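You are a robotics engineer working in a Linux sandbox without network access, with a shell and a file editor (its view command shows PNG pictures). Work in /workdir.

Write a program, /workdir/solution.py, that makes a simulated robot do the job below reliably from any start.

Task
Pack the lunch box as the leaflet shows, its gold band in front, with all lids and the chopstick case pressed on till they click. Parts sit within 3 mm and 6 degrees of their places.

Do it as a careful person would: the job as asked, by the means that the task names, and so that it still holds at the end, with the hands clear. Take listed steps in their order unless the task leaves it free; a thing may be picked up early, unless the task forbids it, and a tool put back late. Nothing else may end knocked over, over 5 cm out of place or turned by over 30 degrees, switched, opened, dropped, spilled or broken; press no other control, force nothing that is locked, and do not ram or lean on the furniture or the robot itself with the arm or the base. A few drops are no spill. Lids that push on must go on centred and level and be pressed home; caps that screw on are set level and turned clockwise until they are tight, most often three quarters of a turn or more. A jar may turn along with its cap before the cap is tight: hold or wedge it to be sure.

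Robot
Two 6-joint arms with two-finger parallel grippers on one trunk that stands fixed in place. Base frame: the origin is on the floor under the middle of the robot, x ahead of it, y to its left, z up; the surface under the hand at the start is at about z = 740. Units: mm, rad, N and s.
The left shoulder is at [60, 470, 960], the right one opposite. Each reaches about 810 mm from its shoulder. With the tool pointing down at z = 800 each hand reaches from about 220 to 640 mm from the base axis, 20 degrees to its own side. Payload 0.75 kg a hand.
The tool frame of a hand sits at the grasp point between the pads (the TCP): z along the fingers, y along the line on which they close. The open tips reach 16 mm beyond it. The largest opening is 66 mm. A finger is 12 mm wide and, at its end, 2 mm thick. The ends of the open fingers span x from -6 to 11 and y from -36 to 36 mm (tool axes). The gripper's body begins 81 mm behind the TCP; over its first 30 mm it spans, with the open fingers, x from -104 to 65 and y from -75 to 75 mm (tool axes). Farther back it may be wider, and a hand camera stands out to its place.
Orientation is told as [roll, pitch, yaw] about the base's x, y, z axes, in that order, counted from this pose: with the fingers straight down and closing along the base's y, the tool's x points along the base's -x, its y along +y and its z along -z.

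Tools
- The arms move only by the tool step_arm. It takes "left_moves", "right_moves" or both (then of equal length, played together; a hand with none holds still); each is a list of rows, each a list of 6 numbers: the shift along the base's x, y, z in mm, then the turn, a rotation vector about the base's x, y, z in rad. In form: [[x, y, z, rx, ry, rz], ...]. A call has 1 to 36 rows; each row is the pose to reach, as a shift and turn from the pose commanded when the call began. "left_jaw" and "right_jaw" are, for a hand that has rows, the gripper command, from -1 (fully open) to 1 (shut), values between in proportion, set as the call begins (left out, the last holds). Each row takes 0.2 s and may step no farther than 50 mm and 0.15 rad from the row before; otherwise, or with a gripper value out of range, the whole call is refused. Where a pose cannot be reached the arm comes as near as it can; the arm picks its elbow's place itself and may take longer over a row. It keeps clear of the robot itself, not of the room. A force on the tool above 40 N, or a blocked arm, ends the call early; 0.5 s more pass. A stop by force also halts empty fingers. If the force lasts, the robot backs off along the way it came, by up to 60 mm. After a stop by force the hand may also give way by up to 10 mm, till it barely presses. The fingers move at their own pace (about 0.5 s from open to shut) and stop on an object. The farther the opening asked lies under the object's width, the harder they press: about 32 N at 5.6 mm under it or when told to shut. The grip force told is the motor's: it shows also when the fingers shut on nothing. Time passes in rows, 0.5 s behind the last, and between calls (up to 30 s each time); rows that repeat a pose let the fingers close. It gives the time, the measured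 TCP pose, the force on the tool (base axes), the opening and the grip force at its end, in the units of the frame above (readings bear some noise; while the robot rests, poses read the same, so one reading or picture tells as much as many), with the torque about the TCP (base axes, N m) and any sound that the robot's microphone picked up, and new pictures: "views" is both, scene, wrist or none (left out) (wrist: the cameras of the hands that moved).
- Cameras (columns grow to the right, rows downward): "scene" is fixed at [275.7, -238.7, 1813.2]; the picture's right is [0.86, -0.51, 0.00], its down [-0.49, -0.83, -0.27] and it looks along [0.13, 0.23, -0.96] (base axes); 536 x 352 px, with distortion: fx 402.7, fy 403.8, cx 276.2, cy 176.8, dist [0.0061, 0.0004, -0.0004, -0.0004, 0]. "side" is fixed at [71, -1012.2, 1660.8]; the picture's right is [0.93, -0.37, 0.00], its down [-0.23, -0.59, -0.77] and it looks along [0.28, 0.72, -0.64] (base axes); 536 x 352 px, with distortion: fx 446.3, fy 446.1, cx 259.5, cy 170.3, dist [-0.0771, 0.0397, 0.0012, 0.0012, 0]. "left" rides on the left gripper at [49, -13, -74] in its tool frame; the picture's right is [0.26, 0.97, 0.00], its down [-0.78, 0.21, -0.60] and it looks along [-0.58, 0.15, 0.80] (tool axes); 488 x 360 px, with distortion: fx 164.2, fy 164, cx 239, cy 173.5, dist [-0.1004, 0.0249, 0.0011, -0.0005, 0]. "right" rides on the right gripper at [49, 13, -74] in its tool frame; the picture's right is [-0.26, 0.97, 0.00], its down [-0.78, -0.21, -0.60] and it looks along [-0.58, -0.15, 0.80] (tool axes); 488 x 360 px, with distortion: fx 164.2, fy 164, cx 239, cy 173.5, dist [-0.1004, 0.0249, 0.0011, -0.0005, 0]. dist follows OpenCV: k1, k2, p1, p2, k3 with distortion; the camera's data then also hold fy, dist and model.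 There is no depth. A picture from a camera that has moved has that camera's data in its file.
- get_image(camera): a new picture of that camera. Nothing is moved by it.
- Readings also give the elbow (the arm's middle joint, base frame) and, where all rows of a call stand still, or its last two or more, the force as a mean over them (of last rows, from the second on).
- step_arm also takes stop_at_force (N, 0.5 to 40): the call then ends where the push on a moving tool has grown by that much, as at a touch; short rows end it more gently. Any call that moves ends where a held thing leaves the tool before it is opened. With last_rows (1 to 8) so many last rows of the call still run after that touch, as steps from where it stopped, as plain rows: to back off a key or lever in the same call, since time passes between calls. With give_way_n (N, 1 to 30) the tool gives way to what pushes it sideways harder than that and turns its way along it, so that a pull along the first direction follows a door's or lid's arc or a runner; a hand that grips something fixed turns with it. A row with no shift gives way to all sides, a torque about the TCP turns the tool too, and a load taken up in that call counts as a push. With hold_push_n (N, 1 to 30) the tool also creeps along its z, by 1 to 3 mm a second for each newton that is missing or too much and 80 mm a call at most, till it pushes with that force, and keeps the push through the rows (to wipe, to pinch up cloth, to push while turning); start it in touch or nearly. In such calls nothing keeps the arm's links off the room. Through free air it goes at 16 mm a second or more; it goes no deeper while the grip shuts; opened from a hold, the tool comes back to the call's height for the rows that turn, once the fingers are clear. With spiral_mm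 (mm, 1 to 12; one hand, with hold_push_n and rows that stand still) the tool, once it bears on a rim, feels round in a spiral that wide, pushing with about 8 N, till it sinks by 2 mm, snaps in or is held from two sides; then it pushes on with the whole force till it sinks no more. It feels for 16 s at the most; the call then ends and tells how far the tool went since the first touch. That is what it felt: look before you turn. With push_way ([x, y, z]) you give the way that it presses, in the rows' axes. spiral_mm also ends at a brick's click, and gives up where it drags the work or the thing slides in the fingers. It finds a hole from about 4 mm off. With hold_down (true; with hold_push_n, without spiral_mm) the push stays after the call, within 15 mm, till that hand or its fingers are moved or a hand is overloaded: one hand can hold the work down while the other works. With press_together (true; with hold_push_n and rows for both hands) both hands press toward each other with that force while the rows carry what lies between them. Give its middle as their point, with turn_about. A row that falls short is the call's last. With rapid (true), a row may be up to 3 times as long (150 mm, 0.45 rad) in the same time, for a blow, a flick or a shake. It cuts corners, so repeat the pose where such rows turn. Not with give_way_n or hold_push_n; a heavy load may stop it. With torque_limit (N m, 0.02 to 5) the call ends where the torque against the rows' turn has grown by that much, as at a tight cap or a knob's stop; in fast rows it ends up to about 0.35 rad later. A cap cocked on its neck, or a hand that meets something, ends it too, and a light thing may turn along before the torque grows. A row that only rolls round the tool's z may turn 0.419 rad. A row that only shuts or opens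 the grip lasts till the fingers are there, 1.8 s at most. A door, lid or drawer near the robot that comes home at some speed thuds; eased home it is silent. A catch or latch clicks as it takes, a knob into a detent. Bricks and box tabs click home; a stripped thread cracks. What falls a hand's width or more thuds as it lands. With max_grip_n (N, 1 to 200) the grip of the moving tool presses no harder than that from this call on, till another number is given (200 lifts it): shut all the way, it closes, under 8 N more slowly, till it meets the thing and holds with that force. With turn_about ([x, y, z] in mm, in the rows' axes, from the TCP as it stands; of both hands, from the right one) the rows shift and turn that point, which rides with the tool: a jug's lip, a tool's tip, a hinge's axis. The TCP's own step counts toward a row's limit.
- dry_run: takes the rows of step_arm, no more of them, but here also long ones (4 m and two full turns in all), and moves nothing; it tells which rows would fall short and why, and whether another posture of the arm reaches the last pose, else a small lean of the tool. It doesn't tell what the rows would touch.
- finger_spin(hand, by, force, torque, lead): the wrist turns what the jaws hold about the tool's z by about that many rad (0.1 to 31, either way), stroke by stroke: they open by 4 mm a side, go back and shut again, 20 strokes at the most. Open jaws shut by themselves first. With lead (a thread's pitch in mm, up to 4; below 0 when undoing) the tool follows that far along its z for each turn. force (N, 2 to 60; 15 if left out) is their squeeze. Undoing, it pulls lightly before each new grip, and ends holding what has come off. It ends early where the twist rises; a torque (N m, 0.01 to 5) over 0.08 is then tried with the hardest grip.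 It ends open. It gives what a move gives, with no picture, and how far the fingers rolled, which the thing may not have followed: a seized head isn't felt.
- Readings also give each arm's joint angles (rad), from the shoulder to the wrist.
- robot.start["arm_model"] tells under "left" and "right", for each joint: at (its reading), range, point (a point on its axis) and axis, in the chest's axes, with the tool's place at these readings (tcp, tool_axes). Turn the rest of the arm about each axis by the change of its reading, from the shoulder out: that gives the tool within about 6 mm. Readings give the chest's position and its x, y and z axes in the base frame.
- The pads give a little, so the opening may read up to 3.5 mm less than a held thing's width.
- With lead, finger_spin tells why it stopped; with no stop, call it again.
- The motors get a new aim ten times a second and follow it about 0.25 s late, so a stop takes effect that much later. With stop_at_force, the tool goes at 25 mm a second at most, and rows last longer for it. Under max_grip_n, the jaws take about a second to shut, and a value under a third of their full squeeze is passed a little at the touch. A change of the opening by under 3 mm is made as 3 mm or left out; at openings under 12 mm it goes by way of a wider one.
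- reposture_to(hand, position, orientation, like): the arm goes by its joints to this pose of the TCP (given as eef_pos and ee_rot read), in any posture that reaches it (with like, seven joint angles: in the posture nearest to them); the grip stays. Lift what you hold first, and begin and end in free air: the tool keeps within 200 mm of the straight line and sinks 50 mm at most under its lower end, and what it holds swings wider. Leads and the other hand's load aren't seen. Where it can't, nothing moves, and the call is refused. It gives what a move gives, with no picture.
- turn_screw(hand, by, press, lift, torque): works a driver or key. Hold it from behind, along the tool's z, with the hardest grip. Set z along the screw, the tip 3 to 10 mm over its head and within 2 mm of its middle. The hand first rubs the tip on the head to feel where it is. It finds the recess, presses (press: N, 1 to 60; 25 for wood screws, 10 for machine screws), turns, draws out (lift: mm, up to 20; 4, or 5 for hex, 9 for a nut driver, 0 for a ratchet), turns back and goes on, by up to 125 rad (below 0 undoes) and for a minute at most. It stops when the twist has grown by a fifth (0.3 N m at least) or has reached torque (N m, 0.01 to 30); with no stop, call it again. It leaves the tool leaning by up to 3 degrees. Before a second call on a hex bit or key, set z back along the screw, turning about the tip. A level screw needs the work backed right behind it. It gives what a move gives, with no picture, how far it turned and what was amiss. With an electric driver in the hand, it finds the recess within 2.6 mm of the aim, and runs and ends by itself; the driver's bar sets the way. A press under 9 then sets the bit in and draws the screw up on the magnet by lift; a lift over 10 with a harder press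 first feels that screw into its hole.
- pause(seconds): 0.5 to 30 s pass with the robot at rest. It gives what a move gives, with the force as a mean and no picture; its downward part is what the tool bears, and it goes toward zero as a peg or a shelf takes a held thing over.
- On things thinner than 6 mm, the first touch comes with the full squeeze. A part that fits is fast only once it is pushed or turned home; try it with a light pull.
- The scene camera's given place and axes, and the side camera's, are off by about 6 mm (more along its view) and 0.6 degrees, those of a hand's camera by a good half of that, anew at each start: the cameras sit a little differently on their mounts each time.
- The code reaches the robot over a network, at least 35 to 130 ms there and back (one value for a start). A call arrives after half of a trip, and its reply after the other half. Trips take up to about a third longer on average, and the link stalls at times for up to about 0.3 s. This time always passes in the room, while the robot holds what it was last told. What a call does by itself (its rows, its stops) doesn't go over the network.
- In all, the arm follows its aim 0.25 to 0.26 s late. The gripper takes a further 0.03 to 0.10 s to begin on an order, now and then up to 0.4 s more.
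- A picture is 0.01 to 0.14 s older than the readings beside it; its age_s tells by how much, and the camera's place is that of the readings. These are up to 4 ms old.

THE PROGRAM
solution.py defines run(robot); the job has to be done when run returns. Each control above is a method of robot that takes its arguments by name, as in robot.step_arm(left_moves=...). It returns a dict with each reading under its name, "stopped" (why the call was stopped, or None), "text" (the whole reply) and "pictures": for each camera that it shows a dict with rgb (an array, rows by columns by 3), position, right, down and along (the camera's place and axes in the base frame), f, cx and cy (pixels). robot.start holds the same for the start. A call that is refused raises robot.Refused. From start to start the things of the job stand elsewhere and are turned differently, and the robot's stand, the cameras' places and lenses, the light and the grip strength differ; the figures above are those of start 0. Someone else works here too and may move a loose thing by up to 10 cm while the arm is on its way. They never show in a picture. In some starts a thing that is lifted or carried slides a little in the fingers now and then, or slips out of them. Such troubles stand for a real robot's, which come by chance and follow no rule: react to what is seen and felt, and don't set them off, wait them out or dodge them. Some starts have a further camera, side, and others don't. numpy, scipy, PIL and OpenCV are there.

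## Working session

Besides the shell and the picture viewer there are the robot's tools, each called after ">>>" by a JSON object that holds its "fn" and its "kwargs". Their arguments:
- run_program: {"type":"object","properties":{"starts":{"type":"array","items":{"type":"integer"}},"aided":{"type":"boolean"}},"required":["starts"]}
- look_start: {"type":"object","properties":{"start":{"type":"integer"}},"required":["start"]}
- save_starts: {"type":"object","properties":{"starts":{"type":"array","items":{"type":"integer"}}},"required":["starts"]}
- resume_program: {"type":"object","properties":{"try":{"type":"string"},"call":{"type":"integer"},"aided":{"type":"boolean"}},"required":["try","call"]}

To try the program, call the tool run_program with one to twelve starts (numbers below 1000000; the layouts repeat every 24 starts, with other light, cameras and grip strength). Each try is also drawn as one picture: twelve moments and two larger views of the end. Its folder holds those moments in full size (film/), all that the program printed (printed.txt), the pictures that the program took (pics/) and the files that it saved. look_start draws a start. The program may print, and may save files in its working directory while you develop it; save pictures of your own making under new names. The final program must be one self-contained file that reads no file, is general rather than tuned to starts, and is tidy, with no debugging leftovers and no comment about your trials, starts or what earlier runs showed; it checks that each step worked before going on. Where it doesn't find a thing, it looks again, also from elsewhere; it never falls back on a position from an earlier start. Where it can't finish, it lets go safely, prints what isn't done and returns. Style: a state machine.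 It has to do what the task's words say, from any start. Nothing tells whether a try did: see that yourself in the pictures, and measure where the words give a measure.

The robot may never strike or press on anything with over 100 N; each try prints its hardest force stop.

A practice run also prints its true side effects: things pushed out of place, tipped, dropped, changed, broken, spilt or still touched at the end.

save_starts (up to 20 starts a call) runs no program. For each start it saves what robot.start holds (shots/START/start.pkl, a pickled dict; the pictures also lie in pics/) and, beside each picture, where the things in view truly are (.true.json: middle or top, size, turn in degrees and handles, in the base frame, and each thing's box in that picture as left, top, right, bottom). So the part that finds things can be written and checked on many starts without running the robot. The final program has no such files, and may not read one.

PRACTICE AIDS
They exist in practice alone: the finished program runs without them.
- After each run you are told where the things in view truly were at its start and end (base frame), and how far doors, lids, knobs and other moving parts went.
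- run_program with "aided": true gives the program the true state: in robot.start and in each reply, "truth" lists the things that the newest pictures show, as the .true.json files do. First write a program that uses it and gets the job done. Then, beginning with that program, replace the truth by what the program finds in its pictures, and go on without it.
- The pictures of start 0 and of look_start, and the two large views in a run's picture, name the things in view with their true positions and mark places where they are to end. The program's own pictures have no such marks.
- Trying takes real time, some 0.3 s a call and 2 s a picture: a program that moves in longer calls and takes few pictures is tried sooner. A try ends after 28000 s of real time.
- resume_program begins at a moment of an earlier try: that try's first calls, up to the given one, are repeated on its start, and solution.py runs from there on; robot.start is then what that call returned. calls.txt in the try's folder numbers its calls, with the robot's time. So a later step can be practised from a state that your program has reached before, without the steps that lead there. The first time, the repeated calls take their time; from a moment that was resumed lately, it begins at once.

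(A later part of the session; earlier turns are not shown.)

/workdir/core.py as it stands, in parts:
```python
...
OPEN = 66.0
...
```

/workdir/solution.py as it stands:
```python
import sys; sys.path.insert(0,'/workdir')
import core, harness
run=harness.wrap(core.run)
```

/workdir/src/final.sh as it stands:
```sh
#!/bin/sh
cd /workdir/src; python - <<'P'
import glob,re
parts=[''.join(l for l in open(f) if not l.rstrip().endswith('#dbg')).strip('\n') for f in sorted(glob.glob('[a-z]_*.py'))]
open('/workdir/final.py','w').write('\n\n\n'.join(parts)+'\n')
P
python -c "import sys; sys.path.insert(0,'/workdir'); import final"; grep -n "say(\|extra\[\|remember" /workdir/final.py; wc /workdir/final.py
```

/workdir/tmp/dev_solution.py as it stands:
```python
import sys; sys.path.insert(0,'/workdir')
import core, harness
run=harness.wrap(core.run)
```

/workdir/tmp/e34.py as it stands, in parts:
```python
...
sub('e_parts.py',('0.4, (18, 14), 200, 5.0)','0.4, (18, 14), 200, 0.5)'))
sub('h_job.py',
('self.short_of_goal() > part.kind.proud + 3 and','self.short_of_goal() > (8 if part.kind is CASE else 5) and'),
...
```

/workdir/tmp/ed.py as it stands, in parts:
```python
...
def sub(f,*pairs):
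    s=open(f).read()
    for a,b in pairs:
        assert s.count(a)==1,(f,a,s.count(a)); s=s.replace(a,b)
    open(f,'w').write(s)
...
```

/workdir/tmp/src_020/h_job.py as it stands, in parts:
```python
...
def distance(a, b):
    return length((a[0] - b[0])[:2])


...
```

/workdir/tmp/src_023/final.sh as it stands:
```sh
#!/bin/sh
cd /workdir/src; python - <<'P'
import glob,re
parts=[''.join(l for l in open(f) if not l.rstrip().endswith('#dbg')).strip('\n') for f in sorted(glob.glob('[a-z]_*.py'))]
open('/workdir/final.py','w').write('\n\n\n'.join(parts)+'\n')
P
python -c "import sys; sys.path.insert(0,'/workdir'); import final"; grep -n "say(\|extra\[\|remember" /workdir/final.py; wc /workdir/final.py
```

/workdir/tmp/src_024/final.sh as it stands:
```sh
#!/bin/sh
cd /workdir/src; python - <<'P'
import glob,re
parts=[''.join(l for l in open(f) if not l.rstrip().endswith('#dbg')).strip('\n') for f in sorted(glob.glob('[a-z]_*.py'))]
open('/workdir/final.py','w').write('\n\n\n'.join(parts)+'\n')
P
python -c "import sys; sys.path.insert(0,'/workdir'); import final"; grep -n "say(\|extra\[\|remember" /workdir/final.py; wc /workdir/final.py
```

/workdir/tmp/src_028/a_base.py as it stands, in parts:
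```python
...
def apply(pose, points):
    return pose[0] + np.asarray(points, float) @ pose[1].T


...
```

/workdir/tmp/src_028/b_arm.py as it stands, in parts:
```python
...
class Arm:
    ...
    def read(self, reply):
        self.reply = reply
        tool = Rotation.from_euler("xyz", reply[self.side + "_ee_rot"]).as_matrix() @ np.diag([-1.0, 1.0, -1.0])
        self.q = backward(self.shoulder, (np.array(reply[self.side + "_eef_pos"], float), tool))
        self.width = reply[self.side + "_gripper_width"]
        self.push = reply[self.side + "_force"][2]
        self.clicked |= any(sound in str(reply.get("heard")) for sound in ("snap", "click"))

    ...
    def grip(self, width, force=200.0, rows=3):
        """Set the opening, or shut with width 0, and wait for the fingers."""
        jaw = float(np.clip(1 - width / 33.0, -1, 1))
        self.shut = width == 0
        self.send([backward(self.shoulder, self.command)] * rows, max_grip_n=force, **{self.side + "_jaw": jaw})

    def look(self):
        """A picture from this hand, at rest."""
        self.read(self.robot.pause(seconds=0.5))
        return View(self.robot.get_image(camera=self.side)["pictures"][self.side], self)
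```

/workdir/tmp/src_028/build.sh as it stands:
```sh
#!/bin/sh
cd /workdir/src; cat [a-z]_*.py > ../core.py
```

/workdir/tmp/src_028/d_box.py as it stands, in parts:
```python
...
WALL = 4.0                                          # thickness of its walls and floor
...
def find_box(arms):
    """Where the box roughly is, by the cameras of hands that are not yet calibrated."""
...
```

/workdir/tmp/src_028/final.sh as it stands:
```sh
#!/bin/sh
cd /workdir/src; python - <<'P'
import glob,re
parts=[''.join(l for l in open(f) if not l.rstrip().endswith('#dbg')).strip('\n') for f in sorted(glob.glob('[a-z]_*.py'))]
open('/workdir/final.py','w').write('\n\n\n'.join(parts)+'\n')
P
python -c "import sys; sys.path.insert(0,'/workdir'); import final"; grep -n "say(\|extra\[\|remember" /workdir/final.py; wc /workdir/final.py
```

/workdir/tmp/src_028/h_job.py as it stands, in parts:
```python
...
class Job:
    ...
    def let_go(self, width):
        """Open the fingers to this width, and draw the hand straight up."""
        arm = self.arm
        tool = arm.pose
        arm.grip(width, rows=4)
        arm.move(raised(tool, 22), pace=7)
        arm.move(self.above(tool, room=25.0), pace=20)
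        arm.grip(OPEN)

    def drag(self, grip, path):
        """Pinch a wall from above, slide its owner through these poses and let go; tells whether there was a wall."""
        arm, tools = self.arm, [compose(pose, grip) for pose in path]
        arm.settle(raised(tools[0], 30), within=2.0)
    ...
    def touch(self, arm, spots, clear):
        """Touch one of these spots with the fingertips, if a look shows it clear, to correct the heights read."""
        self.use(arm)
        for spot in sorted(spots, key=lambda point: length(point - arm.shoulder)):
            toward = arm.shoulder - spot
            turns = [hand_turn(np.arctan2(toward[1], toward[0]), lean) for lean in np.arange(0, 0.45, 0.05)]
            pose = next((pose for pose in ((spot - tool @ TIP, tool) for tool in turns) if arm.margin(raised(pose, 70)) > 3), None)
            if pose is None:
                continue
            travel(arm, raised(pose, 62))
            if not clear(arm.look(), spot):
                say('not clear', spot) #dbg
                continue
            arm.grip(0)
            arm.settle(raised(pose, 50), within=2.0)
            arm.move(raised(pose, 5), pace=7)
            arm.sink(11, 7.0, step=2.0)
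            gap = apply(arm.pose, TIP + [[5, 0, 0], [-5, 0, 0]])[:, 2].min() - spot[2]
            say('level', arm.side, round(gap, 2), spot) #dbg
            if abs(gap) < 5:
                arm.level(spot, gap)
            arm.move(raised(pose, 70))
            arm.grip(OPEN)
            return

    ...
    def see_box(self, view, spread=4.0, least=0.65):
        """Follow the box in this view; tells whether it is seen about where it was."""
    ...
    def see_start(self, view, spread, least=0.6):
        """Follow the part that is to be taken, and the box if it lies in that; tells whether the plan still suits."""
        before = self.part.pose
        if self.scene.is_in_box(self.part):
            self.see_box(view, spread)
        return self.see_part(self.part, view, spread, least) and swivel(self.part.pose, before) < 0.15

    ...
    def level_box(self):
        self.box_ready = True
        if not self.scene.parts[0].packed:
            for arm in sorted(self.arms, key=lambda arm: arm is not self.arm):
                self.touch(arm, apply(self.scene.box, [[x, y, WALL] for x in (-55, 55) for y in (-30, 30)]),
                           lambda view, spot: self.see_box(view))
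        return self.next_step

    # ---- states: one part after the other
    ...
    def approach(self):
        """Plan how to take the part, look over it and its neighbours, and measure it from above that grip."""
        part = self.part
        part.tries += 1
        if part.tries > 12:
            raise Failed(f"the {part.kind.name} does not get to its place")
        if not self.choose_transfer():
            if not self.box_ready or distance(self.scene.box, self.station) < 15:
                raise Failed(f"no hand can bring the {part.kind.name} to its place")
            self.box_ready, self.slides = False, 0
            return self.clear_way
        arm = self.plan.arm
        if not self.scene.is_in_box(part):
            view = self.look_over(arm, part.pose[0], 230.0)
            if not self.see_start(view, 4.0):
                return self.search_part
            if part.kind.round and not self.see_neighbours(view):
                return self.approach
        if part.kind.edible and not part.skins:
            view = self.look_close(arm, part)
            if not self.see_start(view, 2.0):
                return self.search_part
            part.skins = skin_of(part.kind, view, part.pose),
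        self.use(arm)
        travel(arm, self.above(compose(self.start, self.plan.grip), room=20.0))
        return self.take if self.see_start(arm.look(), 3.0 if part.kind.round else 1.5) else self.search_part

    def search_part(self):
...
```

```bash
cd /workdir/tmp && python - <<'P'
from ed import *
sub('h_job.py',
('''        """Touch one of these spots with the fingertips, if a look shows it clear, to correct the heights read."""
''','''        """Correct the heights read by touching one of these spots that a look shows clear; tells whether one was."""
'''),
('''            arm.grip(OPEN)
            return

    # ---- looking''','''            arm.grip(OPEN)
            return True
        return False

    # ---- looking'''),
('''        self.box_ready = True
        if not self.scene.parts[0].packed:
            for arm in sorted(self.arms, key=lambda arm: arm is not self.arm):
                self.touch(arm, apply(self.scene.box, [[x, y, WALL] for x in (-55, 55) for y in (-30, 30)]),
                           lambda view, spot: self.see_box(view))
        return self.next_step
''','''        """Touch the floor of the empty box with each hand."""
        scene = self.scene
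        for arm in () if scene.parts[0].packed else sorted(self.arms, key=lambda arm: arm is not self.arm):
            spots = apply(scene.box, [[x, y, WALL] for x in (-55, 55) for y in (-30, 30)])
            if not self.touch(arm, spots, lambda view, spot: self.see_box(view)):
                self.find_box()
                if distance(scene.box, self.station) > 20:
                    return self.clear_way
        self.box_ready = True
        return self.next_step
'''),
('''        return self.take if self.see_start(arm.look(), 3.0 if part.kind.round else 1.5) else self.search_part
''','''        return self.take if self.see_start(arm.look(), 3.0 if part.kind.round else 1.5, least=0.45) else self.search_part
'''))
P
cd /workdir && sh src/build.sh && cat src/d_box.py src/c_view.py
```

```text
# ---------------------------------------------------------------- the box, and calibration against it

BOX = np.array([228.0, 173.0, 54.0])                # its frame: on the table, x to the right, the band at -y
FILLET = 1.5                                        # radius of its edges
BLEED = 0.0023                                      # angle by which bright things spill over dark ones
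WALL = 4.0                                          # thickness of its walls and floor
WORK_LOW, WORK_HIGH = np.array([130.0, -640.0]), np.array([820.0, 520.0])
GAZE = np.array([-0.15, 0.0, 1.0])                  # tool axes: toward the middle of what the fingers leave free


def box_outline(eye):
    """The rounded rim where it borders on what lies behind, but for the stretch over the gold band."""
    outline = block_outline(BOX * [-0.5, -0.5, 0], BOX * [0.5, 0.5, 1], eye, feet=False)
    if abs(eye[1]) > BOX[1] / 2 - 15:
        outline = outline[(outline[:, 2, 1] * eye[1] <= 0) | (abs(outline[:, 0, 0]) > 68)]
    points, along, out = np.moveaxis(outline, 1, 0)
    normals = np.cross(along, points - eye)
    normals /= np.linalg.norm(normals, axis=1, keepdims=True) * np.sign((normals * out).sum(1, keepdims=True))
    outline[:, 0] += FILLET * (normals - out) - BLEED * np.linalg.norm(points - eye, axis=1, keepdims=True) * normals
    return outline


def blackness(view):
    grey = -view.darkness()
    return np.clip((np.percentile(grey[view.hidden == 0], 80) * 0.62 - grey) / 0.25, 0, 1).astype(np.float32)


def search_box(view, low=WORK_LOW + [100, 150], high=WORK_HIGH):
    found = search([view], blackness, BOX[:2], TABLE + BOX[2] / 2, low, high, gap=22.0, cell=5.0, steepest=1.1)
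    if found and found[0][0] > 0.45:
        return flat_pose(*found[0][1][0][:2], TABLE, yaw_of(found[0][1]))
    return None


def fit_box(view, pose, spread, reaches=(8, 4, 2.5)):
    """Fit the rim wherever something bright lies beside it."""
    black = blackness(view)
    if reaches[0] > 8:
        pose = fit_outline([Sight(view, cv2.GaussianBlur(black, (0, 0), 1), box_outline)], pose, spread, reaches[:-2],
                           roughness=1.0).pose
        reaches = reaches[-2:]
    hidden = np.maximum(view.hidden, cv2.erode(black, np.ones((7, 7))) > 0)
    return fit_outline([Sight(view, view.darkness(), box_outline, hidden)], pose, spread, reaches, roughness=0.3)


def aimed(arm, eye, target, yaw):
    """The tool pose that puts the camera at eye and has it gaze at target, the camera's side toward yaw."""
    tool = hand_turn(yaw)
    gaze, wanted = tool @ GAZE / length(GAZE), (target - eye) / length(target - eye)
    axis = np.cross(gaze, wanted)
    tool = turn(axis / (length(axis) + 1e-9) * np.arccos(np.clip(gaze @ wanted, -1, 1))) @ tool
    return eye - tool @ arm.mount[0], tool


def view_pose(arm, target, height, back=0.0, aside=0.0, roll=0.0):
    """A pose for looking at target from this height over the table, shifted along the arm till it is in reach."""
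    toward = np.r_[arm.shoulder[:2] - target[:2], 0.0]
    toward /= length(toward)
    for extra in sorted(np.arange(-150.0, 500.0, 10.0), key=abs):
        eye = np.r_[target[:2], TABLE + height] + (back + extra) * toward + aside * np.cross(UP, toward)
        pose = aimed(arm, eye, target, np.arctan2(toward[1], toward[0]) + roll)
        if arm.margin(pose) > 10:
            return pose
    return rest_pose(arm)


def calibrate(arms, mounts, sightings, box):
    """Fit the arms' joint offsets, their cameras' mounts and the box's place to (view, fit) pairs of the box."""
    terms = []
    for view, fit in sightings:
        slack = view.arm.jacobian(view.q, apply(inverse(view.tool), fit.pose[0])) * [1, 1, 1, 2.5, 1.5, 2.5] * 1e-3
        weight = fit.information @ np.linalg.inv(np.eye(6) + slack @ slack.T @ fit.information)
        values, vectors = np.linalg.eigh((weight + weight.T) / 2)
        terms.append((view.arm, view.q, compose(inverse(view.camera), fit.pose),
                      (vectors * np.sqrt(np.maximum(values, 0))).T))
    spread = np.array([5, 5, 4, 0.003, 0.003, 0.012,                # the shoulder's pose
                       0, 0.008, 0.01, 0.06, 0.06, 0.06,            # the joints' offsets
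                       0.4, 0.3, 0.5, 0.003, 0.003, 0.002])         # the camera's mount, about the fingertips

    def install(x):
        for arm, mount, part in zip(arms, mounts, x[:-3].reshape(len(arms), -1) * spread):
            arm.base = nudged((arm.shoulder, np.eye(3)), part[:6])
            arm.offset = part[6:12]
            arm.mount = compose(nudged((TIP, np.eye(3)), part[12:]), (mount[0] - TIP, mount[1]))
        return nudged(box, np.array([x[-3], x[-2], 0, 0, 0, x[-1] / 100]))

    def misses(x):
        place = install(x)
        errors = [root @ difference(compose(compose(arm.pose_at(q), arm.mount), seen), place)
                  for arm, q, seen, root in terms]
        return np.concatenate([e / (1 + e @ e / 12) ** 0.35 for e in errors] + [x[:-3]])

    return install(least_squares(misses, np.zeros(len(arms) * len(spread) + 3), x_scale="jac", max_nfev=25).x)


def rest_pose(arm):
    return np.array([270.0, 400.0 * arm.sign, 1010.0]), hand_turn(np.pi)


def travel(arm, pose, height=900.0, pace=40.0):
    """Go to a pose with the tool at least at this height on the way, round what is out of reach."""
    here = arm.pose
    start, end = (raised(p, max(height - p[0][2], 0.0)) for p in (here, pose))
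    stops = [start, end]
    if min(arm.margin(arm.pose_at(q)) for q in arm.line(start, end, pace)) < 0:
        hub = np.array([330.0, 250.0 * arm.sign, max(height, 900.0)])
        stops[1:1] = [(hub, start[1]), (hub, end[1])]
    arm.move(*stops, pose, pace=pace)


def find_box(arms):
    """Where the box roughly is, by the cameras of hands that are not yet calibrated."""
    for y, x in itertools.product((0.0, -150.0, 150.0), (520.0, 400.0)):
        for arm in arms:
            travel(arm, view_pose(arm, np.array([x, y, TABLE]), 420.0, back=220.0))
            box = search_box(arm.look())
            travel(arm, rest_pose(arm))
            if box is not None:
                return box
    raise Failed("the lunch box is not found")


def aligned(pose, like):
    """The box's pose, turned end for end if that makes it agree with another."""
    return compose(pose, flat_pose(0, 0, 0, np.pi)) if pose[1][:, 0] @ like[1][:, 0] < 0 else pose


def tint_of(views):
    """The camera's colour cast, from the bright and pale things that it shows."""
    rgb = np.concatenate([view.rgb[view.hidden == 0][::7] for view in views])
    grey = rgb.mean(1)
    chosen = (grey > 110) & (rgb.max(1) < 245) & (np.ptp(rgb, axis=1) < 0.3 * grey) & (rgb[:, 1] < rgb[:, ::2].mean(1) * 1.07)
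    return np.median(rgb[chosen] / grey[chosen, None], 0)


def calibrate_arms(arms):
    """Look at the box from all round with each hand, and calibrate.  Gives the box's pose and the views."""
    box = find_box(arms)
    sightings = []
    for arm in arms:
        views = []
        for height, back, aside, roll in ((390, 60, 0, 0.0), (330, 40, 70, 0.9), (300, 0, 0, 1.7), (370, 0, -50, 2.5),
                                          (330, 230, -60, 0.7), (400, 280, 60, -0.6), (270, 80, -40, -0.2),
                                          (340, 40, -80, -1.0), (290, 0, 20, -1.7), (380, 60, 50, -2.5)):
            travel(arm, view_pose(arm, box[0] + 40 * UP, height, back, aside, roll))
            views.append(arm.look())
        travel(arm, rest_pose(arm))
        arm.tint = tint_of(views)
        sightings += views
    return solve_calibration(arms, sightings, box), sightings


def solve_calibration(arms, views, box):
    """Calibrate from these views of the box, leaving out those whose rim does not fit."""
    fingers = [fit_mount([view for view in views if view.arm is arm]) for arm in arms]
    for stage in range(3):
        if stage == 0:
            for arm, mount in zip(arms, fingers):
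                arm.mount = mount
        sightings = []
        for view in views:
            view.update()
            if stage == 0:
                guess = search_box(view, box[0][:2] - 260, box[0][:2] + 260)
                if guess is None:
                    continue
                fit = fit_box(view, aligned(guess, box), [15, 15, 8, 0.06, 0.06, 0.1], (16, 10, 6, 4, 2.5))
            else:
                fit = fit_box(view, box, [5, 5, 4, 0.02, 0.02, 0.02])
            if fit.support > 0.75 and fit.count > 40:
                sightings.append((view, fit))
        if any(sum(view.arm is arm for view, _ in sightings) < 4 for arm in arms):
            raise Failed("the arms cannot be calibrated on the box")
        box = calibrate(arms, fingers, sightings, box)
    for view in views:
        view.update()
    for arm in arms:
        arm.level(box[0], 0.0)
    return box


# ---------------------------------------------------------------- pictures

# A finger's outline as the camera sees it, and corners of its hull; y counts from the pad.
FINGER_OUTLINE = np.array([[-24.1, 5.85, -45.0], [-2.2, -0.1, 16.0], [7.9, 0.1, 16.0], [15.2, 17.55, -22.0]])
FINGER_HULLS = (np.vstack([FINGER_OUTLINE, [[-27, 6, -58], [-27, 26, -58], [0, 7, -75]]]),
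                np.array([[15, 3, -22], [15, 17.5, -22], [24, 23, -40], [32, 27, -54], [32, 6, -54], [24, 27, -72],
                          [-14, 6, -75], [-27, 26, -58]]))


def camera_pose(picture):
    axes = np.array([picture["right"], picture["down"], picture["along"]], float).T
    return np.array(picture["position"], float), Rotation.from_matrix(axes).as_matrix()


def sample(image, pixels):
    return map_coordinates(image, [pixels[..., 1], pixels[..., 0]], order=1, mode="nearest")


class View:
    """A hand camera's picture with the arm's readings, so that it follows each new calibration."""

    def __init__(self, picture, arm):
        self.arm, self.q, self.width = arm, arm.q, arm.width
        self.rgb = np.asarray(picture["rgb"], np.float32)
        self.focal = np.array([picture["f"], picture.get("fy", picture["f"])])
        self.centre = np.array([picture["cx"], picture["cy"]]) - 0.5
        self.distortion = np.array(picture.get("dist", np.zeros(5)), float)
        self.features = {}
        self.update()

    def update(self):
        self.tool = self.arm.pose_at(self.q)
        self.camera = compose(self.tool, self.arm.mount)
        self.hidden = np.zeros(self.rgb.shape[:2], np.float32)
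        for side, hull in itertools.product((1, -1), FINGER_HULLS):
            self.hide(apply(self.tool, (hull + [0, self.width / 2, 0]) * [1, side, 1]), self.hidden)
        self.hidden[-40:] = 1

    def hide(self, corners, mask, margin=3):
        """Mark in a mask the part of the picture that a convex body with these corners covers."""
        local = (corners - self.camera[0]) @ self.camera[1]
        hull = cv2.convexHull((local[:, :2] / np.maximum(local[:, 2:], 2.0)).astype(np.float32))[:, 0]
        rim = (hull[:, None] + np.linspace(0, 1, 40)[:, None] * (np.roll(hull, -1, 0) - hull)[:, None]).reshape(-1, 2)
        polygon = self.pixels(np.c_[rim, np.ones(len(rim))]).round().astype(np.int32)
        cv2.fillPoly(mask, [polygon], 1.0)
        cv2.polylines(mask, [polygon], True, 1.0, 2 * margin)

    def project(self, points):
        return self.pixels((points - self.camera[0]) @ self.camera[1])

    def pixels(self, local):
        depth = np.maximum(local[..., 2], np.hypot(local[..., 0], local[..., 1]) / 2.6 + 1e-6)
        x, y = local[..., 0] / depth, local[..., 1] / depth
        k1, k2, p1, p2, k3 = self.distortion
        r2 = x * x + y * y
        gain = 1 + r2 * (k1 + r2 * (k2 + r2 * k3))
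        return np.stack([x * gain + 2 * p1 * x * y + p2 * (r2 + 2 * x * x),
                         y * gain + p1 * (r2 + 2 * y * y) + 2 * p2 * x * y], -1) * self.focal + self.centre

    def shows(self, pixels, hidden=None):
        height, width = self.hidden.shape
        inside = (pixels > 1).all(-1) & (pixels[..., 0] < width - 2) & (pixels[..., 1] < height - 2)
        return inside & (sample(self.hidden if hidden is None else hidden, pixels) == 0)

    def darkness(self):
        return -cv2.GaussianBlur(self.rgb.mean(2), (0, 0), 0.6) / 120

    def colours(self):
        """Red, green and blue, with the table at about one in each."""
        if "colours" not in self.features:
            rgb = cv2.GaussianBlur(self.rgb, (0, 0), 0.6) / self.arm.tint
            pale = (np.ptp(rgb, axis=2) < 0.15 * rgb.mean(2)) & (self.hidden == 0)
            level = np.clip(np.percentile(np.r_[rgb[pale].mean(1), 150.0], 80), 130.0, 220.0)
            self.features["colours"] = np.moveaxis(rgb / level, 2, 0).astype(np.float32)
        return self.features["colours"]

    def hues(self):
        """Logarithms of red over green and of blue over green."""
        red, green, blue = self.colours() + 0.025
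        return np.log(red / green), np.log(blue / green)


def polyline(corners, outward, spacing=5.0, trim=2.0):
    """Points along straight edges, with their directions and a way out of the body for each."""
    rows = []
    for (a, b), out in zip(corners, outward):
        a, b = np.array(a, float), np.array(b, float)
        size = length(b - a)
        for t in np.linspace(trim, size - trim, max(2, int(size / spacing))):
            rows.append([a + (b - a) * t / size, (b - a) / size, out])
    return np.array(rows, float).reshape(-1, 3, 3)


def block_outline(low, high, eye, feet=True, spacing=5.0):
    """The silhouette of a block between two corners, seen from eye; without feet, its top edges alone."""
    low, high = np.array(low, float), np.array(high, float)
    edges, outward = [], []
    for axis, (s, t) in itertools.product(range(3), itertools.product((-1, 1), repeat=2)):
        u, v = (axis + 1) % 3, (axis + 2) % 3
        out = np.zeros(3)
        out[u], out[v] = s, t
        a, b = np.where(out > 0, high, low), np.where(out < 0, low, high)
        if (s * (eye[u] - a[u]) > 0) != (t * (eye[v] - a[v]) > 0) and (feet or out[2] > 0):
            edges.append((a, b))
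            outward.append(out)
    return polyline(edges, outward, spacing)


def hull_outline(corners, eye, spacing=2.5):
    """The silhouette of a convex body with these corners, seen from eye."""
    middle = corners.mean(0)
    along = (middle - eye) / length(middle - eye)
    right = np.cross(along, np.eye(3)[abs(along).argmin()])
    rays = corners - eye
    flat = rays @ np.array([right, np.cross(along, right)]).T / (rays @ along)[:, None]
    starts = corners[cv2.convexHull(flat.astype(np.float32), returnPoints=False)[:, 0]]
    edges = np.roll(starts, -1, 0) - starts
    sizes = np.linalg.norm(np.cross(edges, along), axis=1)
    ends = np.cumsum(sizes)
    ticks = np.arange(spacing / 2, ends[-1], spacing)
    which = np.searchsorted(ends, ticks)
    points = starts[which] + edges[which] * (1 - (ends[which] - ticks) / sizes[which])[:, None]
    return np.stack([points, edges[which] / sizes[which, None], (points - middle) / 10], 1)


def lathe(*profile):
    """Corners of a body of revolution, from (radius, height) pairs."""
    angles = np.linspace(0, 2 * np.pi, 60, endpoint=False)
    return np.array([[radius * np.cos(a), radius * np.sin(a), height] for radius, height in profile for a in angles])


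def block(size, foot=0.0):
    """Corners of a block that stands on its frame's origin, or on a foot of this height."""
    return np.array(list(itertools.product((-size[0] / 2, size[0] / 2), (-size[1] / 2, size[1] / 2), (foot, size[2]))))


@dataclass
class Fit:
    pose: tuple
    information: np.ndarray     # about a step of the pose
    support: float              # share of the outline in view that lies on an edge
    count: int                  # points that do


@dataclass
class Sight:
    """Edges of a body to be looked for in a view."""
    view: View
    image: np.ndarray           # falls across them on the way out of the body
    outline: callable           # the eye's place -> their points, in the body's axes
    hidden: np.ndarray = None   # where not to look, if not just behind the fingers
    ridge: bool = False         # the image peaks on them instead

    def find(self, pose, reach, least):
        """For each point of the outline, the nearby place where the image shows such an edge most clearly."""
        view, outline = self.view, self.outline(apply(inverse(pose), self.view.camera[0]))
        points = apply(pose, outline[:, 0])
        pixels = view.project(points)
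        along = view.project(points + 0.5 * outline[:, 1] @ pose[1].T) - pixels
        normals = along[:, ::-1] * [1, -1] / (np.linalg.norm(along, axis=1, keepdims=True) + 1e-9)
        out = view.project(points + 0.5 * outline[:, 2] @ pose[1].T) - pixels
        normals *= np.sign((out * normals).sum(1))[:, None]
        steps = np.arange(-reach - 1, reach + 1.01, 0.5)
        probes = pixels[:, None] + steps[:, None] * normals[:, None]
        profile, shown = sample(self.image, probes), view.shows(probes, self.hidden)
        fall = (profile[:, 1:-1] if self.ridge else profile[:, :-2] - profile[:, 2:]) * (shown[:, :-2] & shown[:, 2:])
        best = np.clip((fall * (1 - 0.4 * abs(steps[1:-1]) / reach)).argmax(1), 1, fall.shape[1] - 2)
        before, peak, after = (fall[np.arange(len(best)), best + k] for k in (-1, 0, 1))
        shift = steps[1:-1][best] + np.clip(0.25 * (before - after) / np.minimum(before - 2 * peak + after, -1e-6), -.5, .5)
        found = (peak > least) & (before > 0) & (after > 0)
        targets = pixels + shift[:, None] * normals
        return view, outline[found, 0], normals[found], targets[found], int(shown[:, len(steps) // 2].sum())


def fit_outline(sights, pose, spread, reaches=(8, 4, 2.5), least=0.08, roughness=0.4, pivot=(0, 0, 0)):
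    """Move a body's pose till its outline lies on the edges in these sights.

    spread is how far the given pose may be off at the pivot, along and about its own axes.  reaches are the
    widths searched, in pixels; roughness is how far true edges stray.
    """
    axes = np.kron(np.eye(2), pose[1])
    axes[3:, :3] = np.cross(pose[1], pivot)
    guess, prior = pose, axes / np.square(spread) @ axes.T
    information, errors, shown = np.zeros((6, 6)), np.zeros(0), 0
    for reach in reaches:
        edges = [sight.find(pose, reach, least) for sight in sights]
        shown = sum(edge[4] for edge in edges)

        def misses(trial):
            return np.concatenate([((view.project(apply(trial, points)) - targets) * normals).sum(1)
                                   for view, points, normals, targets, _ in edges])
        errors = misses(pose)
        slope = np.array([(misses(nudged(pose, 1e-4 * e)) - errors) / 1e-4 for e in np.eye(6)]).T
        for width in np.geomspace(reach, max(roughness, reach / 6), 6):
            weights = 1 / (1 + (errors / (2 * width)) ** 2) ** 2 / (2 * max(roughness, width / 3)) ** 2
            information = slope.T @ (slope * weights[:, None])
            pull = slope.T @ (weights * errors) + prior @ difference(pose, guess)
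            pose = nudged(pose, -np.linalg.solve(information + prior, pull))
            errors = misses(pose)
    count = int((abs(errors) < 2 * roughness).sum())
    return Fit(pose, information, count / max(shown, 1), count)


def finger_outline(width):
    edges, outward = [], []
    for side in (1, -1):
        corners = (FINGER_OUTLINE + [0, width / 2, 0]) * [1, side, 1]
        edges += zip(corners[:-1], corners[1:])
        outward += [[-1, -side, 0], [0, -side, 1], [1, side, 1]]
    return polyline(edges, outward, spacing=2.5)


def fit_mount(views):
    """How the camera sits on the hand, from the open fingers against the brightest of many backgrounds."""
    view = views[0]
    image = np.percentile([v.darkness() for v in views], 15, axis=0).astype(np.float32)
    sight = Sight(view, image, lambda eye: finger_outline(view.width), hidden=np.zeros_like(image))
    fit = fit_outline([sight], view.tool, [4] * 3 + [0.003] * 3, (20, 12, 6, 3, 2), least=0.04, roughness=0.25)
    if fit.support < 0.5:
        raise Failed("the fingers are not seen by their camera")
    return compose(inverse(fit.pose), view.camera)


def grid_points(low, high, cell, height):
    """Points of a level grid: rows along x, columns along y."""
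    x, y = np.meshgrid(np.arange(low[0], high[0], cell), np.arange(low[1], high[1], cell), indexing="ij")
    return np.stack([x, y, np.full_like(x, height, float)], -1)


def mosaic(views, feature, points, steepest=0.95):
    """A feature's mean at these points over the views that show them from steeply enough above, and where any does."""
    total, weights = np.zeros(points.shape[:2], np.float32), np.zeros(points.shape[:2], np.float32)
    for view in views:
        pixels = view.project(points).astype(np.float32)
        rays = points - view.camera[0]
        distance = np.linalg.norm(rays, axis=-1)
        weight = (view.shows(pixels) & (-rays[..., 2] > np.cos(steepest) * distance)) * (-rays[..., 2] / distance) ** 4
        total += weight * cv2.remap(feature(view), pixels[..., 0], pixels[..., 1], cv2.INTER_LINEAR)
        weights += weight
    return total / (weights + 1e-9), weights > 0


def search(views, feature, size, height, low, high, round_shape=False, known=(), gap=5.0, cell=3.0, steepest=0.95):
    """Level places where a rectangle or disc of this size is high in a feature and its surround low.

    known lists (middle, radius) of discs to leave out.  Gives (contrast, pose) pairs, the best first.
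    """
    points = grid_points(low, high, cell, height)
    values, shown = mosaic(views, feature, points, steepest)
    for middle, radius in known:
        shown &= np.linalg.norm((points - middle)[..., :2], axis=-1) > radius
    values, shown = values * shown, shown.astype(np.float32)
    border = 8.0 + 0.06 * min(size)
    half = int((np.hypot(*size) / 2 + gap + border) / cell) + 1
    offsets = np.stack(np.meshgrid(*[np.arange(-half, half + 1) * cell] * 2, indexing="ij"), -1)
    turns = [0.0] if round_shape else np.arange(0, np.pi, np.pi / (18 if size[0] < 3 * size[1] else 45))
    scores = []
    for yaw in turns:
        local = abs(offsets @ rot_z(yaw)[:2, :2])
        beyond = np.linalg.norm(local, axis=-1) - size[0] / 2 if round_shape else (local - np.array(size) / 2).max(-1)
        means, enough = [], True
        for zone, least in ((beyond <= -min(gap, min(size) / 8), 0.55), ((beyond > gap) & (beyond < gap + border), 0.45)):
            kernel = (zone / zone.sum()).astype(np.float32)
            share = cv2.filter2D(shown, -1, kernel, borderType=cv2.BORDER_CONSTANT)
            means.append(cv2.filter2D(values, -1, kernel, borderType=cv2.BORDER_CONSTANT) / (share + 0.05))
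            enough = enough & (share > least)
        scores.append(np.where(enough, means[0] - means[1], -1.0))
    best, which = np.max(scores, 0), np.argmax(scores, 0)
    found = []
    while best.max() > 0.1 and len(found) < 8:
        spot = np.unravel_index(best.argmax(), best.shape)
        pose = points[spot], rot_z(turns[which[spot]])
        found.append((float(best[spot]), pose))
        best[(abs((points - pose[0]) @ pose[1])[..., :2] < np.array(size) / 2 + 22).all(-1)] = -1
    return found
```

```bash
cd /workdir && sh src/final.sh && cp final.py solution.py
```

```text
  2126  12585 102796 /workdir/final.py
```

>>> {"fn": "run_program", "kwargs": {"starts": [13]}}

```text
start 13: the program ran to its end; ended at 488 s after 255 calls; force stops 0; side effects: none; picture: runs/029_start13/film.png
truly, at the start (base frame, mm): lunch box middle [470.0, 73.0, 767.0], turned -83.0 degrees; long divider middle [564.0, 338.0, 767.0], turned -87.0 degrees; short divider middle [516.0, 336.0, 767.0], turned -87.0 degrees; small croquette middle [308.0, 409.0, 757.0], turned -101.0 degrees; small croquette middle [387.0, 393.0, 757.0], turned -101.0 degrees; chicken bite middle [295.0, 341.0, 760.0], turned -101.0 degrees; chicken bite middle [373.0, 325.0, 760.0], turned -101.0 degrees; rice roll slice middle [282.0, 275.0, 755.0], turned -101.0 degrees; rice roll slice middle [360.0, 260.0, 755.0], turned -101.0 degrees; kimchi cup middle [313.0, 103.0, 754.0], turned 123.0 degrees; kimchi cup middle [226.0, 52.0, 754.0], turned 98.0 degrees; cup lid middle [315.0, 21.0, 745.0], turned -104.0 degrees; cup lid middle [254.0, -90.0, 745.0], turned -86.0 degrees; lunch box lid middle [485.0, -224.0, 757.0], turned 83.0 degrees; chopstick case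 middle [283.0, -248.0, 749.0], turned -124.0 degrees; steel food tray middle [334.0, 334.0, 745.0], turned -101.0 degrees
truly, at the end (base frame, mm): lunch box middle [470.0, 73.0, 767.0], turned -83.0 degrees; long divider middle [564.0, 338.0, 767.0], turned -87.0 degrees; short divider middle [516.0, 336.0, 767.0], turned -87.0 degrees; small croquette middle [308.0, 409.0, 757.0], turned -101.0 degrees; small croquette middle [387.0, 393.0, 757.0], turned -101.0 degrees; chicken bite middle [295.0, 341.0, 760.0], turned -101.0 degrees; chicken bite middle [373.0, 325.0, 760.0], turned -101.0 degrees; rice roll slice middle [282.0, 275.0, 755.0], turned -101.0 degrees; rice roll slice middle [360.0, 260.0, 755.0], turned -101.0 degrees; kimchi cup middle [440.0, -128.0, 765.0], turned 108.0 degrees; kimchi cup middle [226.0, 52.0, 754.0], turned 98.0 degrees; cup lid middle [315.0, 21.0, 745.0], turned -104.0 degrees; cup lid middle [254.0, -90.0, 745.0], turned -86.0 degrees; lunch box lid middle [485.0, -224.0, 757.0], turned 83.0 degrees; chopstick case middle [283.0, -248.0, 749.0], turned -124.0 degrees; pizza box left lid wing middle [312.0, -477.0, 741.0], turned to 0.0 degrees (shut 90.0, open 0.0)
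truly, parts that move: pizza box left lid wing turns from 90 (shut) to 0 (open) degrees: 0 at the start, 0 to 0 on the way, 0 at the end; pizza box lid flap turns from 90 (shut) to 0 (open) degrees: 0 at the start, 0 to 0 on the way, 0 at the end; pizza box right lid wing turns from 90 (shut) to 0 (open) degrees: 0 at the start, 0 to 0 on the way, 0 at the end
Giving up: the kimchi cup does not get to its place.
Not done: the long divider is not packed.
Not done: the short divider is not packed.
Not done: the croquette is not packed.
Not done: the croquette is not packed.
Not done: the chicken bite is not packed.
Not done: the chicken bite is not packed.
Not done: the rice roll is not packed.
Not done: the rice roll is not packed.
Not done: the kimchi cup is not packed.
Not done: the kimchi cup is not packed.
Not done: the cup lid is not packed.
Not done: the cup lid is not packed.
Not done: the box lid is not packed.
Not done: the chopstick case is not packed.
```

View /workdir/runs/029_start13/film.png

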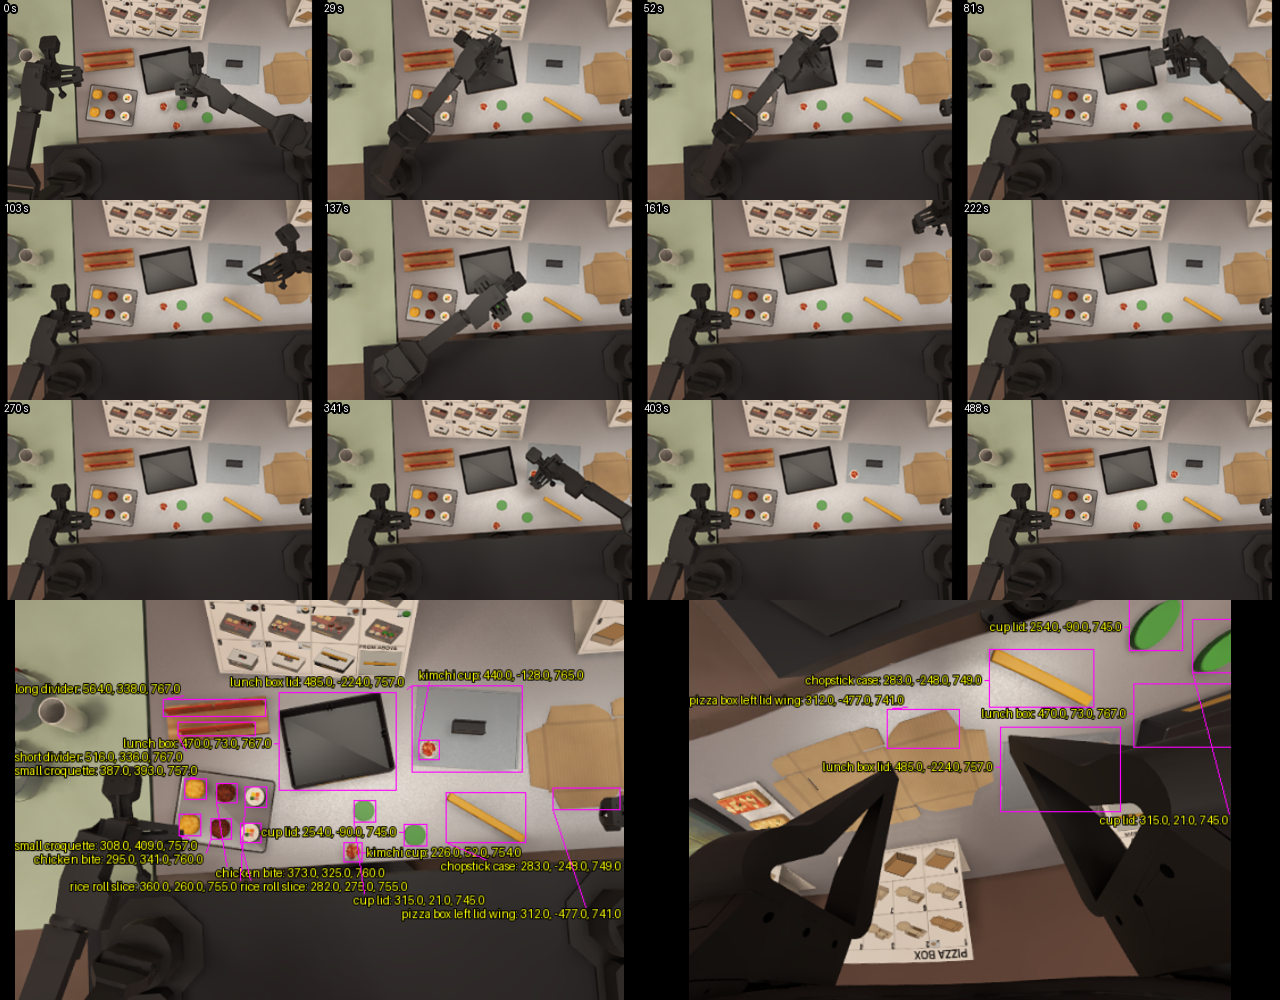

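```bash
cd /workdir && cp tmp/dev_solution.py solution.py && ls runs/029_start13 && tail -60 runs/029_start13/calls.txt | cut -c1-100 | head -30
```

```text
calls.txt
film
film.png
pics
printed.txt
solution.py
196 386.9 s pause
197 387.0 s get_image
198 391.2 s step_arm
199 393.0 s step_arm
200 394.1 s pause
201 394.1 s get_image
202 397.7 s step_arm
203 398.8 s pause
204 398.8 s get_image
205 403.1 s step_arm
206 404.9 s step_arm
207 405.9 s pause
208 406.0 s get_image
209 409.6 s step_arm
210 410.7 s pause
211 410.8 s get_image
212 415.1 s step_arm
213 417.0 s step_arm
214 418.1 s pause
215 418.1 s get_image
216 421.8 s step_arm
217 422.8 s pause
218 422.9 s get_image
219 427.2 s step_arm
220 429.0 s step_arm
221 430.0 s pause
222 430.1 s get_image
223 433.7 s step_arm
224 434.8 s pause
225 434.8 s get_image
```

>>> {"fn": "run_program", "kwargs": {"starts": [13], "aided": true}}

```text
start 13: the program ran to its end; ended at 398 s after 217 calls; force stops 0; side effects: none; picture: runs/030_start13/film.png
truly, at the start (base frame, mm): lunch box middle [470.0, 73.0, 767.0], turned -83.0 degrees; long divider middle [564.0, 338.0, 767.0], turned -87.0 degrees; short divider middle [516.0, 336.0, 767.0], turned -87.0 degrees; small croquette middle [308.0, 409.0, 757.0], turned -101.0 degrees; small croquette middle [387.0, 393.0, 757.0], turned -101.0 degrees; chicken bite middle [295.0, 341.0, 760.0], turned -101.0 degrees; chicken bite middle [373.0, 325.0, 760.0], turned -101.0 degrees; rice roll slice middle [282.0, 275.0, 755.0], turned -101.0 degrees; rice roll slice middle [360.0, 260.0, 755.0], turned -101.0 degrees; kimchi cup middle [313.0, 103.0, 754.0], turned 123.0 degrees; kimchi cup middle [226.0, 52.0, 754.0], turned 98.0 degrees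; cup lid middle [315.0, 21.0, 745.0], turned -104.0 degrees; cup lid middle [254.0, -90.0, 745.0], turned -86.0 degrees; lunch box lid middle [485.0, -224.0, 757.0], turned 83.0 degrees; chopstick case middle [283.0, -248.0, 749.0], turned -124.0 degrees; steel food tray middle [334.0, 334.0, 745.0], turned -101.0 degrees
truly, at the end (base frame, mm): lunch box middle [470.0, 73.0, 767.0], turned -83.0 degrees; long divider middle [564.0, 338.0, 767.0], turned -87.0 degrees; short divider middle [516.0, 336.0, 767.0], turned -87.0 degrees; small croquette middle [308.0, 409.0, 757.0], turned -101.0 degrees; small croquette middle [387.0, 393.0, 757.0], turned -101.0 degrees; chicken bite middle [295.0, 341.0, 760.0], turned -101.0 degrees; chicken bite middle [373.0, 325.0, 760.0], turned -101.0 degrees; rice roll slice middle [282.0, 275.0, 755.0], turned -101.0 degrees; rice roll slice middle [360.0, 260.0, 755.0], turned -101.0 degrees; kimchi cup middle [439.0, -128.0, 765.0], turned 107.0 degrees; kimchi cup middle [226.0, 52.0, 754.0], turned 98.0 degrees; cup lid middle [315.0, 21.0, 745.0], turned -104.0 degrees; cup lid middle [254.0, -90.0, 745.0], turned -86.0 degrees; lunch box lid middle [485.0, -224.0, 757.0], turned 83.0 degrees; chopstick case middle [283.0, -248.0, 749.0], turned -124.0 degrees; pizza box left lid wing middle [312.0, -477.0, 741.0], turned to 0.0 degrees (shut 90.0, open 0.0)
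truly, parts that move: pizza box left lid wing turns from 90 (shut) to 0 (open) degrees: 0 at the start, 0 to 0 on the way, 0 at the end; pizza box lid flap turns from 90 (shut) to 0 (open) degrees: 0 at the start, 0 to 0 on the way, 0 at the end
Giving up: the kimchi cup does not get to its place.
Not done: the long divider is not packed.
Not done: the short divider is not packed.
Not done: the croquette is not packed.
Not done: the croquette is not packed.
Not done: the chicken bite is not packed.
Not done: the chicken bite is not packed.
Not done: the rice roll is not packed.
Not done: the rice roll is not packed.
Not done: the kimchi cup is not packed.
Not done: the kimchi cup is not packed.
Not done: the cup lid is not packed.
Not done: the cup lid is not packed.
Not done: the box lid is not packed.
Not done: the chopstick case is not packed.
```

```bash
cd /workdir && grep -v "nudge\|sink" runs/030_start13/dbg.txt | cut -c1-150 | head -90
```

```text
[0 0s] STATE survey 
[89 161s] cand long divider 0.8 [561.4 336.9 743.9] 0.73 224
[89 161s] cand short divider 0.74 [514.1 335.1 743.5] 0.98 364
[89 161s] cand croquette 0.93 [306.3 407.8 744.1] 1.0 162
[89 161s] cand croquette 0.92 [384.5 392.  744. ] 1.0 163
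[89 161s] cand chicken bite 0.92 [371.4 324.1 744. ] 0.89 102
[89 161s] cand chicken bite 0.91 [293.4 340.  744. ] 0.98 153
[89 161s] cand rice roll 0.63 [ 641.2 -506.4  744. ] 0.33 42
[89 161s] cand rice roll 0.54 [ 648.5 -613.4  744. ] 0.31 32
[89 161s] cand rice roll 0.52 [358.4 258.8 743.7] 0.97 134
[89 161s] cand rice roll 0.63 [ 641.2 -506.4  744. ] 0.33 42
[89 161s] cand rice roll 0.54 [ 648.5 -613.4  744. ] 0.31 32
[89 161s] cand rice roll 0.49 [650.3 306.4 744. ] 0.17 23
[89 161s] cand rice roll 0.48 [280.1 274.6 744.2] 0.93 115
[89 161s] cand kimchi cup 0.92 [310.7 102.6 740.1] 0.92 116
[89 161s] cand kimchi cup 0.89 [224.6  51.4 740.2] 0.62 79
[89 161s] cand cup lid 0.95 [313.5  20.8 739.9] 1.0 99
[89 161s] cand cup lid 0.95 [251.9 -89.2 740. ] 0.99 92
[89 161s] cand box lid 0.8 [ 482.8 -223.8  739.8] 0.93 180
[89 161s] cand chopstick case 0.93 [ 280.1 -247.9  739.1] 0.88 265
[89 161s] STATE level_tray 
[93 180s] not clear [338.9 366.2 744. ]
[96 183s] not clear [325.8 299.5 744. ]
[96 183s] station [298.  30. 740.] 0.0 [1.3 1.2 4.6 4.4 4.6 2.4 2.2 2.7]
[96 183s] station [300.6  30.  740. ] -6.000000000000001 [1.3 1.2 4.7 4.4 4.7 2.5 2.4 2.7]
[96 183s] station [303.2  30.  740. ] -12.000000000000002 [1.4 1.2 4.7 4.5 4.8 2.5 2.6 2.7]
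[96 183s] station [305.9  30.  740. ] -18.0 [1.4 1.2 4.8 4.5 4.9 2.6 2.8 2.6]
[96 183s] station [308.5  30.  740. ] -24.000000000000004 [1.5 1.1 4.9 4.6 4.9 2.7 2.8 2.6]
[96 183s] station [298.  30. 740.] 0.0 [1.3 1.2 4.7 4.4 4.7 2.4 2.2 2.6]
[96 183s] station [300.6  30.  740. ] -6.000000000000001 [1.3 1.2 4.7 4.5 4.8 2.4 2.4 2.6]
[96 183s] station [303.2  30.  740. ] -12.000000000000002 [1.4 1.2 4.8 4.5 4.9 2.5 2.7 2.6]
[96 183s] station [305.9  30.  740. ] -18.0 [1.4 1.2 4.8 4.6 4.9 2.6 2.8 2.5]
[96 183s] station [308.5  30.  740. ] -24.000000000000004 [1.5 1.1 4.9 4.7 5.  2.7 2.8 2.4]
[96 183s] STATE choose_station 
[96 183s] station [298.  30. 740.] 0.0 [1.3 1.2 4.6 4.4 4.6 2.4 2.2 2.7]
[96 183s] station [300.6  30.  740. ] -6.000000000000001 [1.3 1.2 4.7 4.4 4.7 2.5 2.4 2.7]
[96 183s] station [303.2  30.  740. ] -12.000000000000002 [1.4 1.2 4.7 4.5 4.8 2.5 2.6 2.7]
[96 183s] station [305.9  30.  740. ] -18.0 [1.4 1.2 4.8 4.5 4.9 2.6 2.8 2.6]
[96 183s] station [308.5  30.  740. ] -24.000000000000004 [1.5 1.1 4.9 4.6 4.9 2.7 2.8 2.6]
[96 183s] STATE clear_way 
[96 183s] STATE approach kimchi cup
[96 183s]   short False 266.49461801579923 0.26179938779914913
[96 183s] plan right 2.7 [ 0.  0. 21.] 15.0 False
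[100 199s] part kimchi cup right [0.9 3.  0.1 0. ] 0.9 43
[100 199s] part cup lid right [-0.1  1.9 -0.1 -0. ] 1.0 42
[103 203s] part kimchi cup right [ 0.1 -0.2  0.4 -0. ] 1.0 47
[103 203s] STATE take kimchi cup
[106 206s] part kimchi cup right [-0.2  0.1  0.5 -0. ] 0.91 41
[113 219s] gripped 38.4 6.2 [-0.2  0.2 -4.2  0.  -0.7 -0.3]
[115 223s] STATE carry kimchi cup
[118 228s]   fits [(0.69, 18), (0.28, 8)]
[118 228s] held [ 0.8 -0.3  1.7 -0.   0.   0. ] (0.69, 18) 38.4
[118 228s] part box lid right [-0.4  0.4 -0.3 -0.2] 0.99 66
[122 234s]   fits [(0.65, 17), (0.31, 11)]
[122 234s] held [ 0.   0.1 -0.1 -0.  -0.   0. ] (0.65, 17) 38.4
[122 234s] part box lid right [-0.1  0.6 -0.7  0.1] 0.88 68
[125 240s] over [ 0.2 -0.6 -0.6 -0.5  0.1 -0.3]
[125 240s] STATE set_down kimchi cup
[126 243s] STATE ease_in kimchi cup
[126 243s] down [-0.5  0.7  1.6  0.4 -0.2 -0.6] 3.3
[130 250s] STATE inspect kimchi cup
[132 251s] part kimchi cup right [-0.5  3.2 -0.  -0. ] 1.0 47
[132 251s] STATE next_step kimchi cup
[132 251s] STATE clear_way kimchi cup
[132 251s] STATE approach kimchi cup
[132 251s]   short False 401.10602077449624 0.5235987755982983
[132 251s] plan right 1.4 [ 0.  0. 21.] 5.0 False
[135 256s] part kimchi cup right [0. 0. 0. 0.] 0.0 0
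[135 256s] STATE search_part kimchi cup
[138 261s] cand kimchi cup 0.94 [225.3  51.1 740. ] 0.8 40
[138 261s] STATE next_step kimchi cup
[138 261s] STATE clear_way kimchi cup
[138 261s] STATE approach kimchi cup
[138 261s]   short False 400.50368366726644 0.5235987755982983
[138 261s] plan right 1.4 [ 0.  0. 21.] 5.0 False
[142 268s] part kimchi cup right [0. 0. 0. 0.] 0.0 0
[142 268s] STATE search_part kimchi cup
[145 273s] cand kimchi cup 0.93 [225.1  51.1 740. ] 0.98 49
[145 273s] STATE next_step kimchi cup
[145 273s] STATE clear_way kimchi cup
[145 273s] STATE approach kimchi cup
[145 273s]   short False 400.57112227738867 0.5235987755982983
[145 273s] plan right 1.4 [ 0.  0. 21.] 5.0 False
[149 280s] part kimchi cup right [0. 0. 0. 0.] 0.0 0
[149 280s] STATE search_part kimchi cup
[152 285s] cand kimchi cup 0.93 [225.4  51.3 740. ] 0.74 37
[152 285s] STATE next_step kimchi cup
[152 285s] STATE clear_way kimchi cup
[152 285s] STATE approach kimchi cup
[152 285s]   short False 400.6173414404595 0.5235987755982983
```

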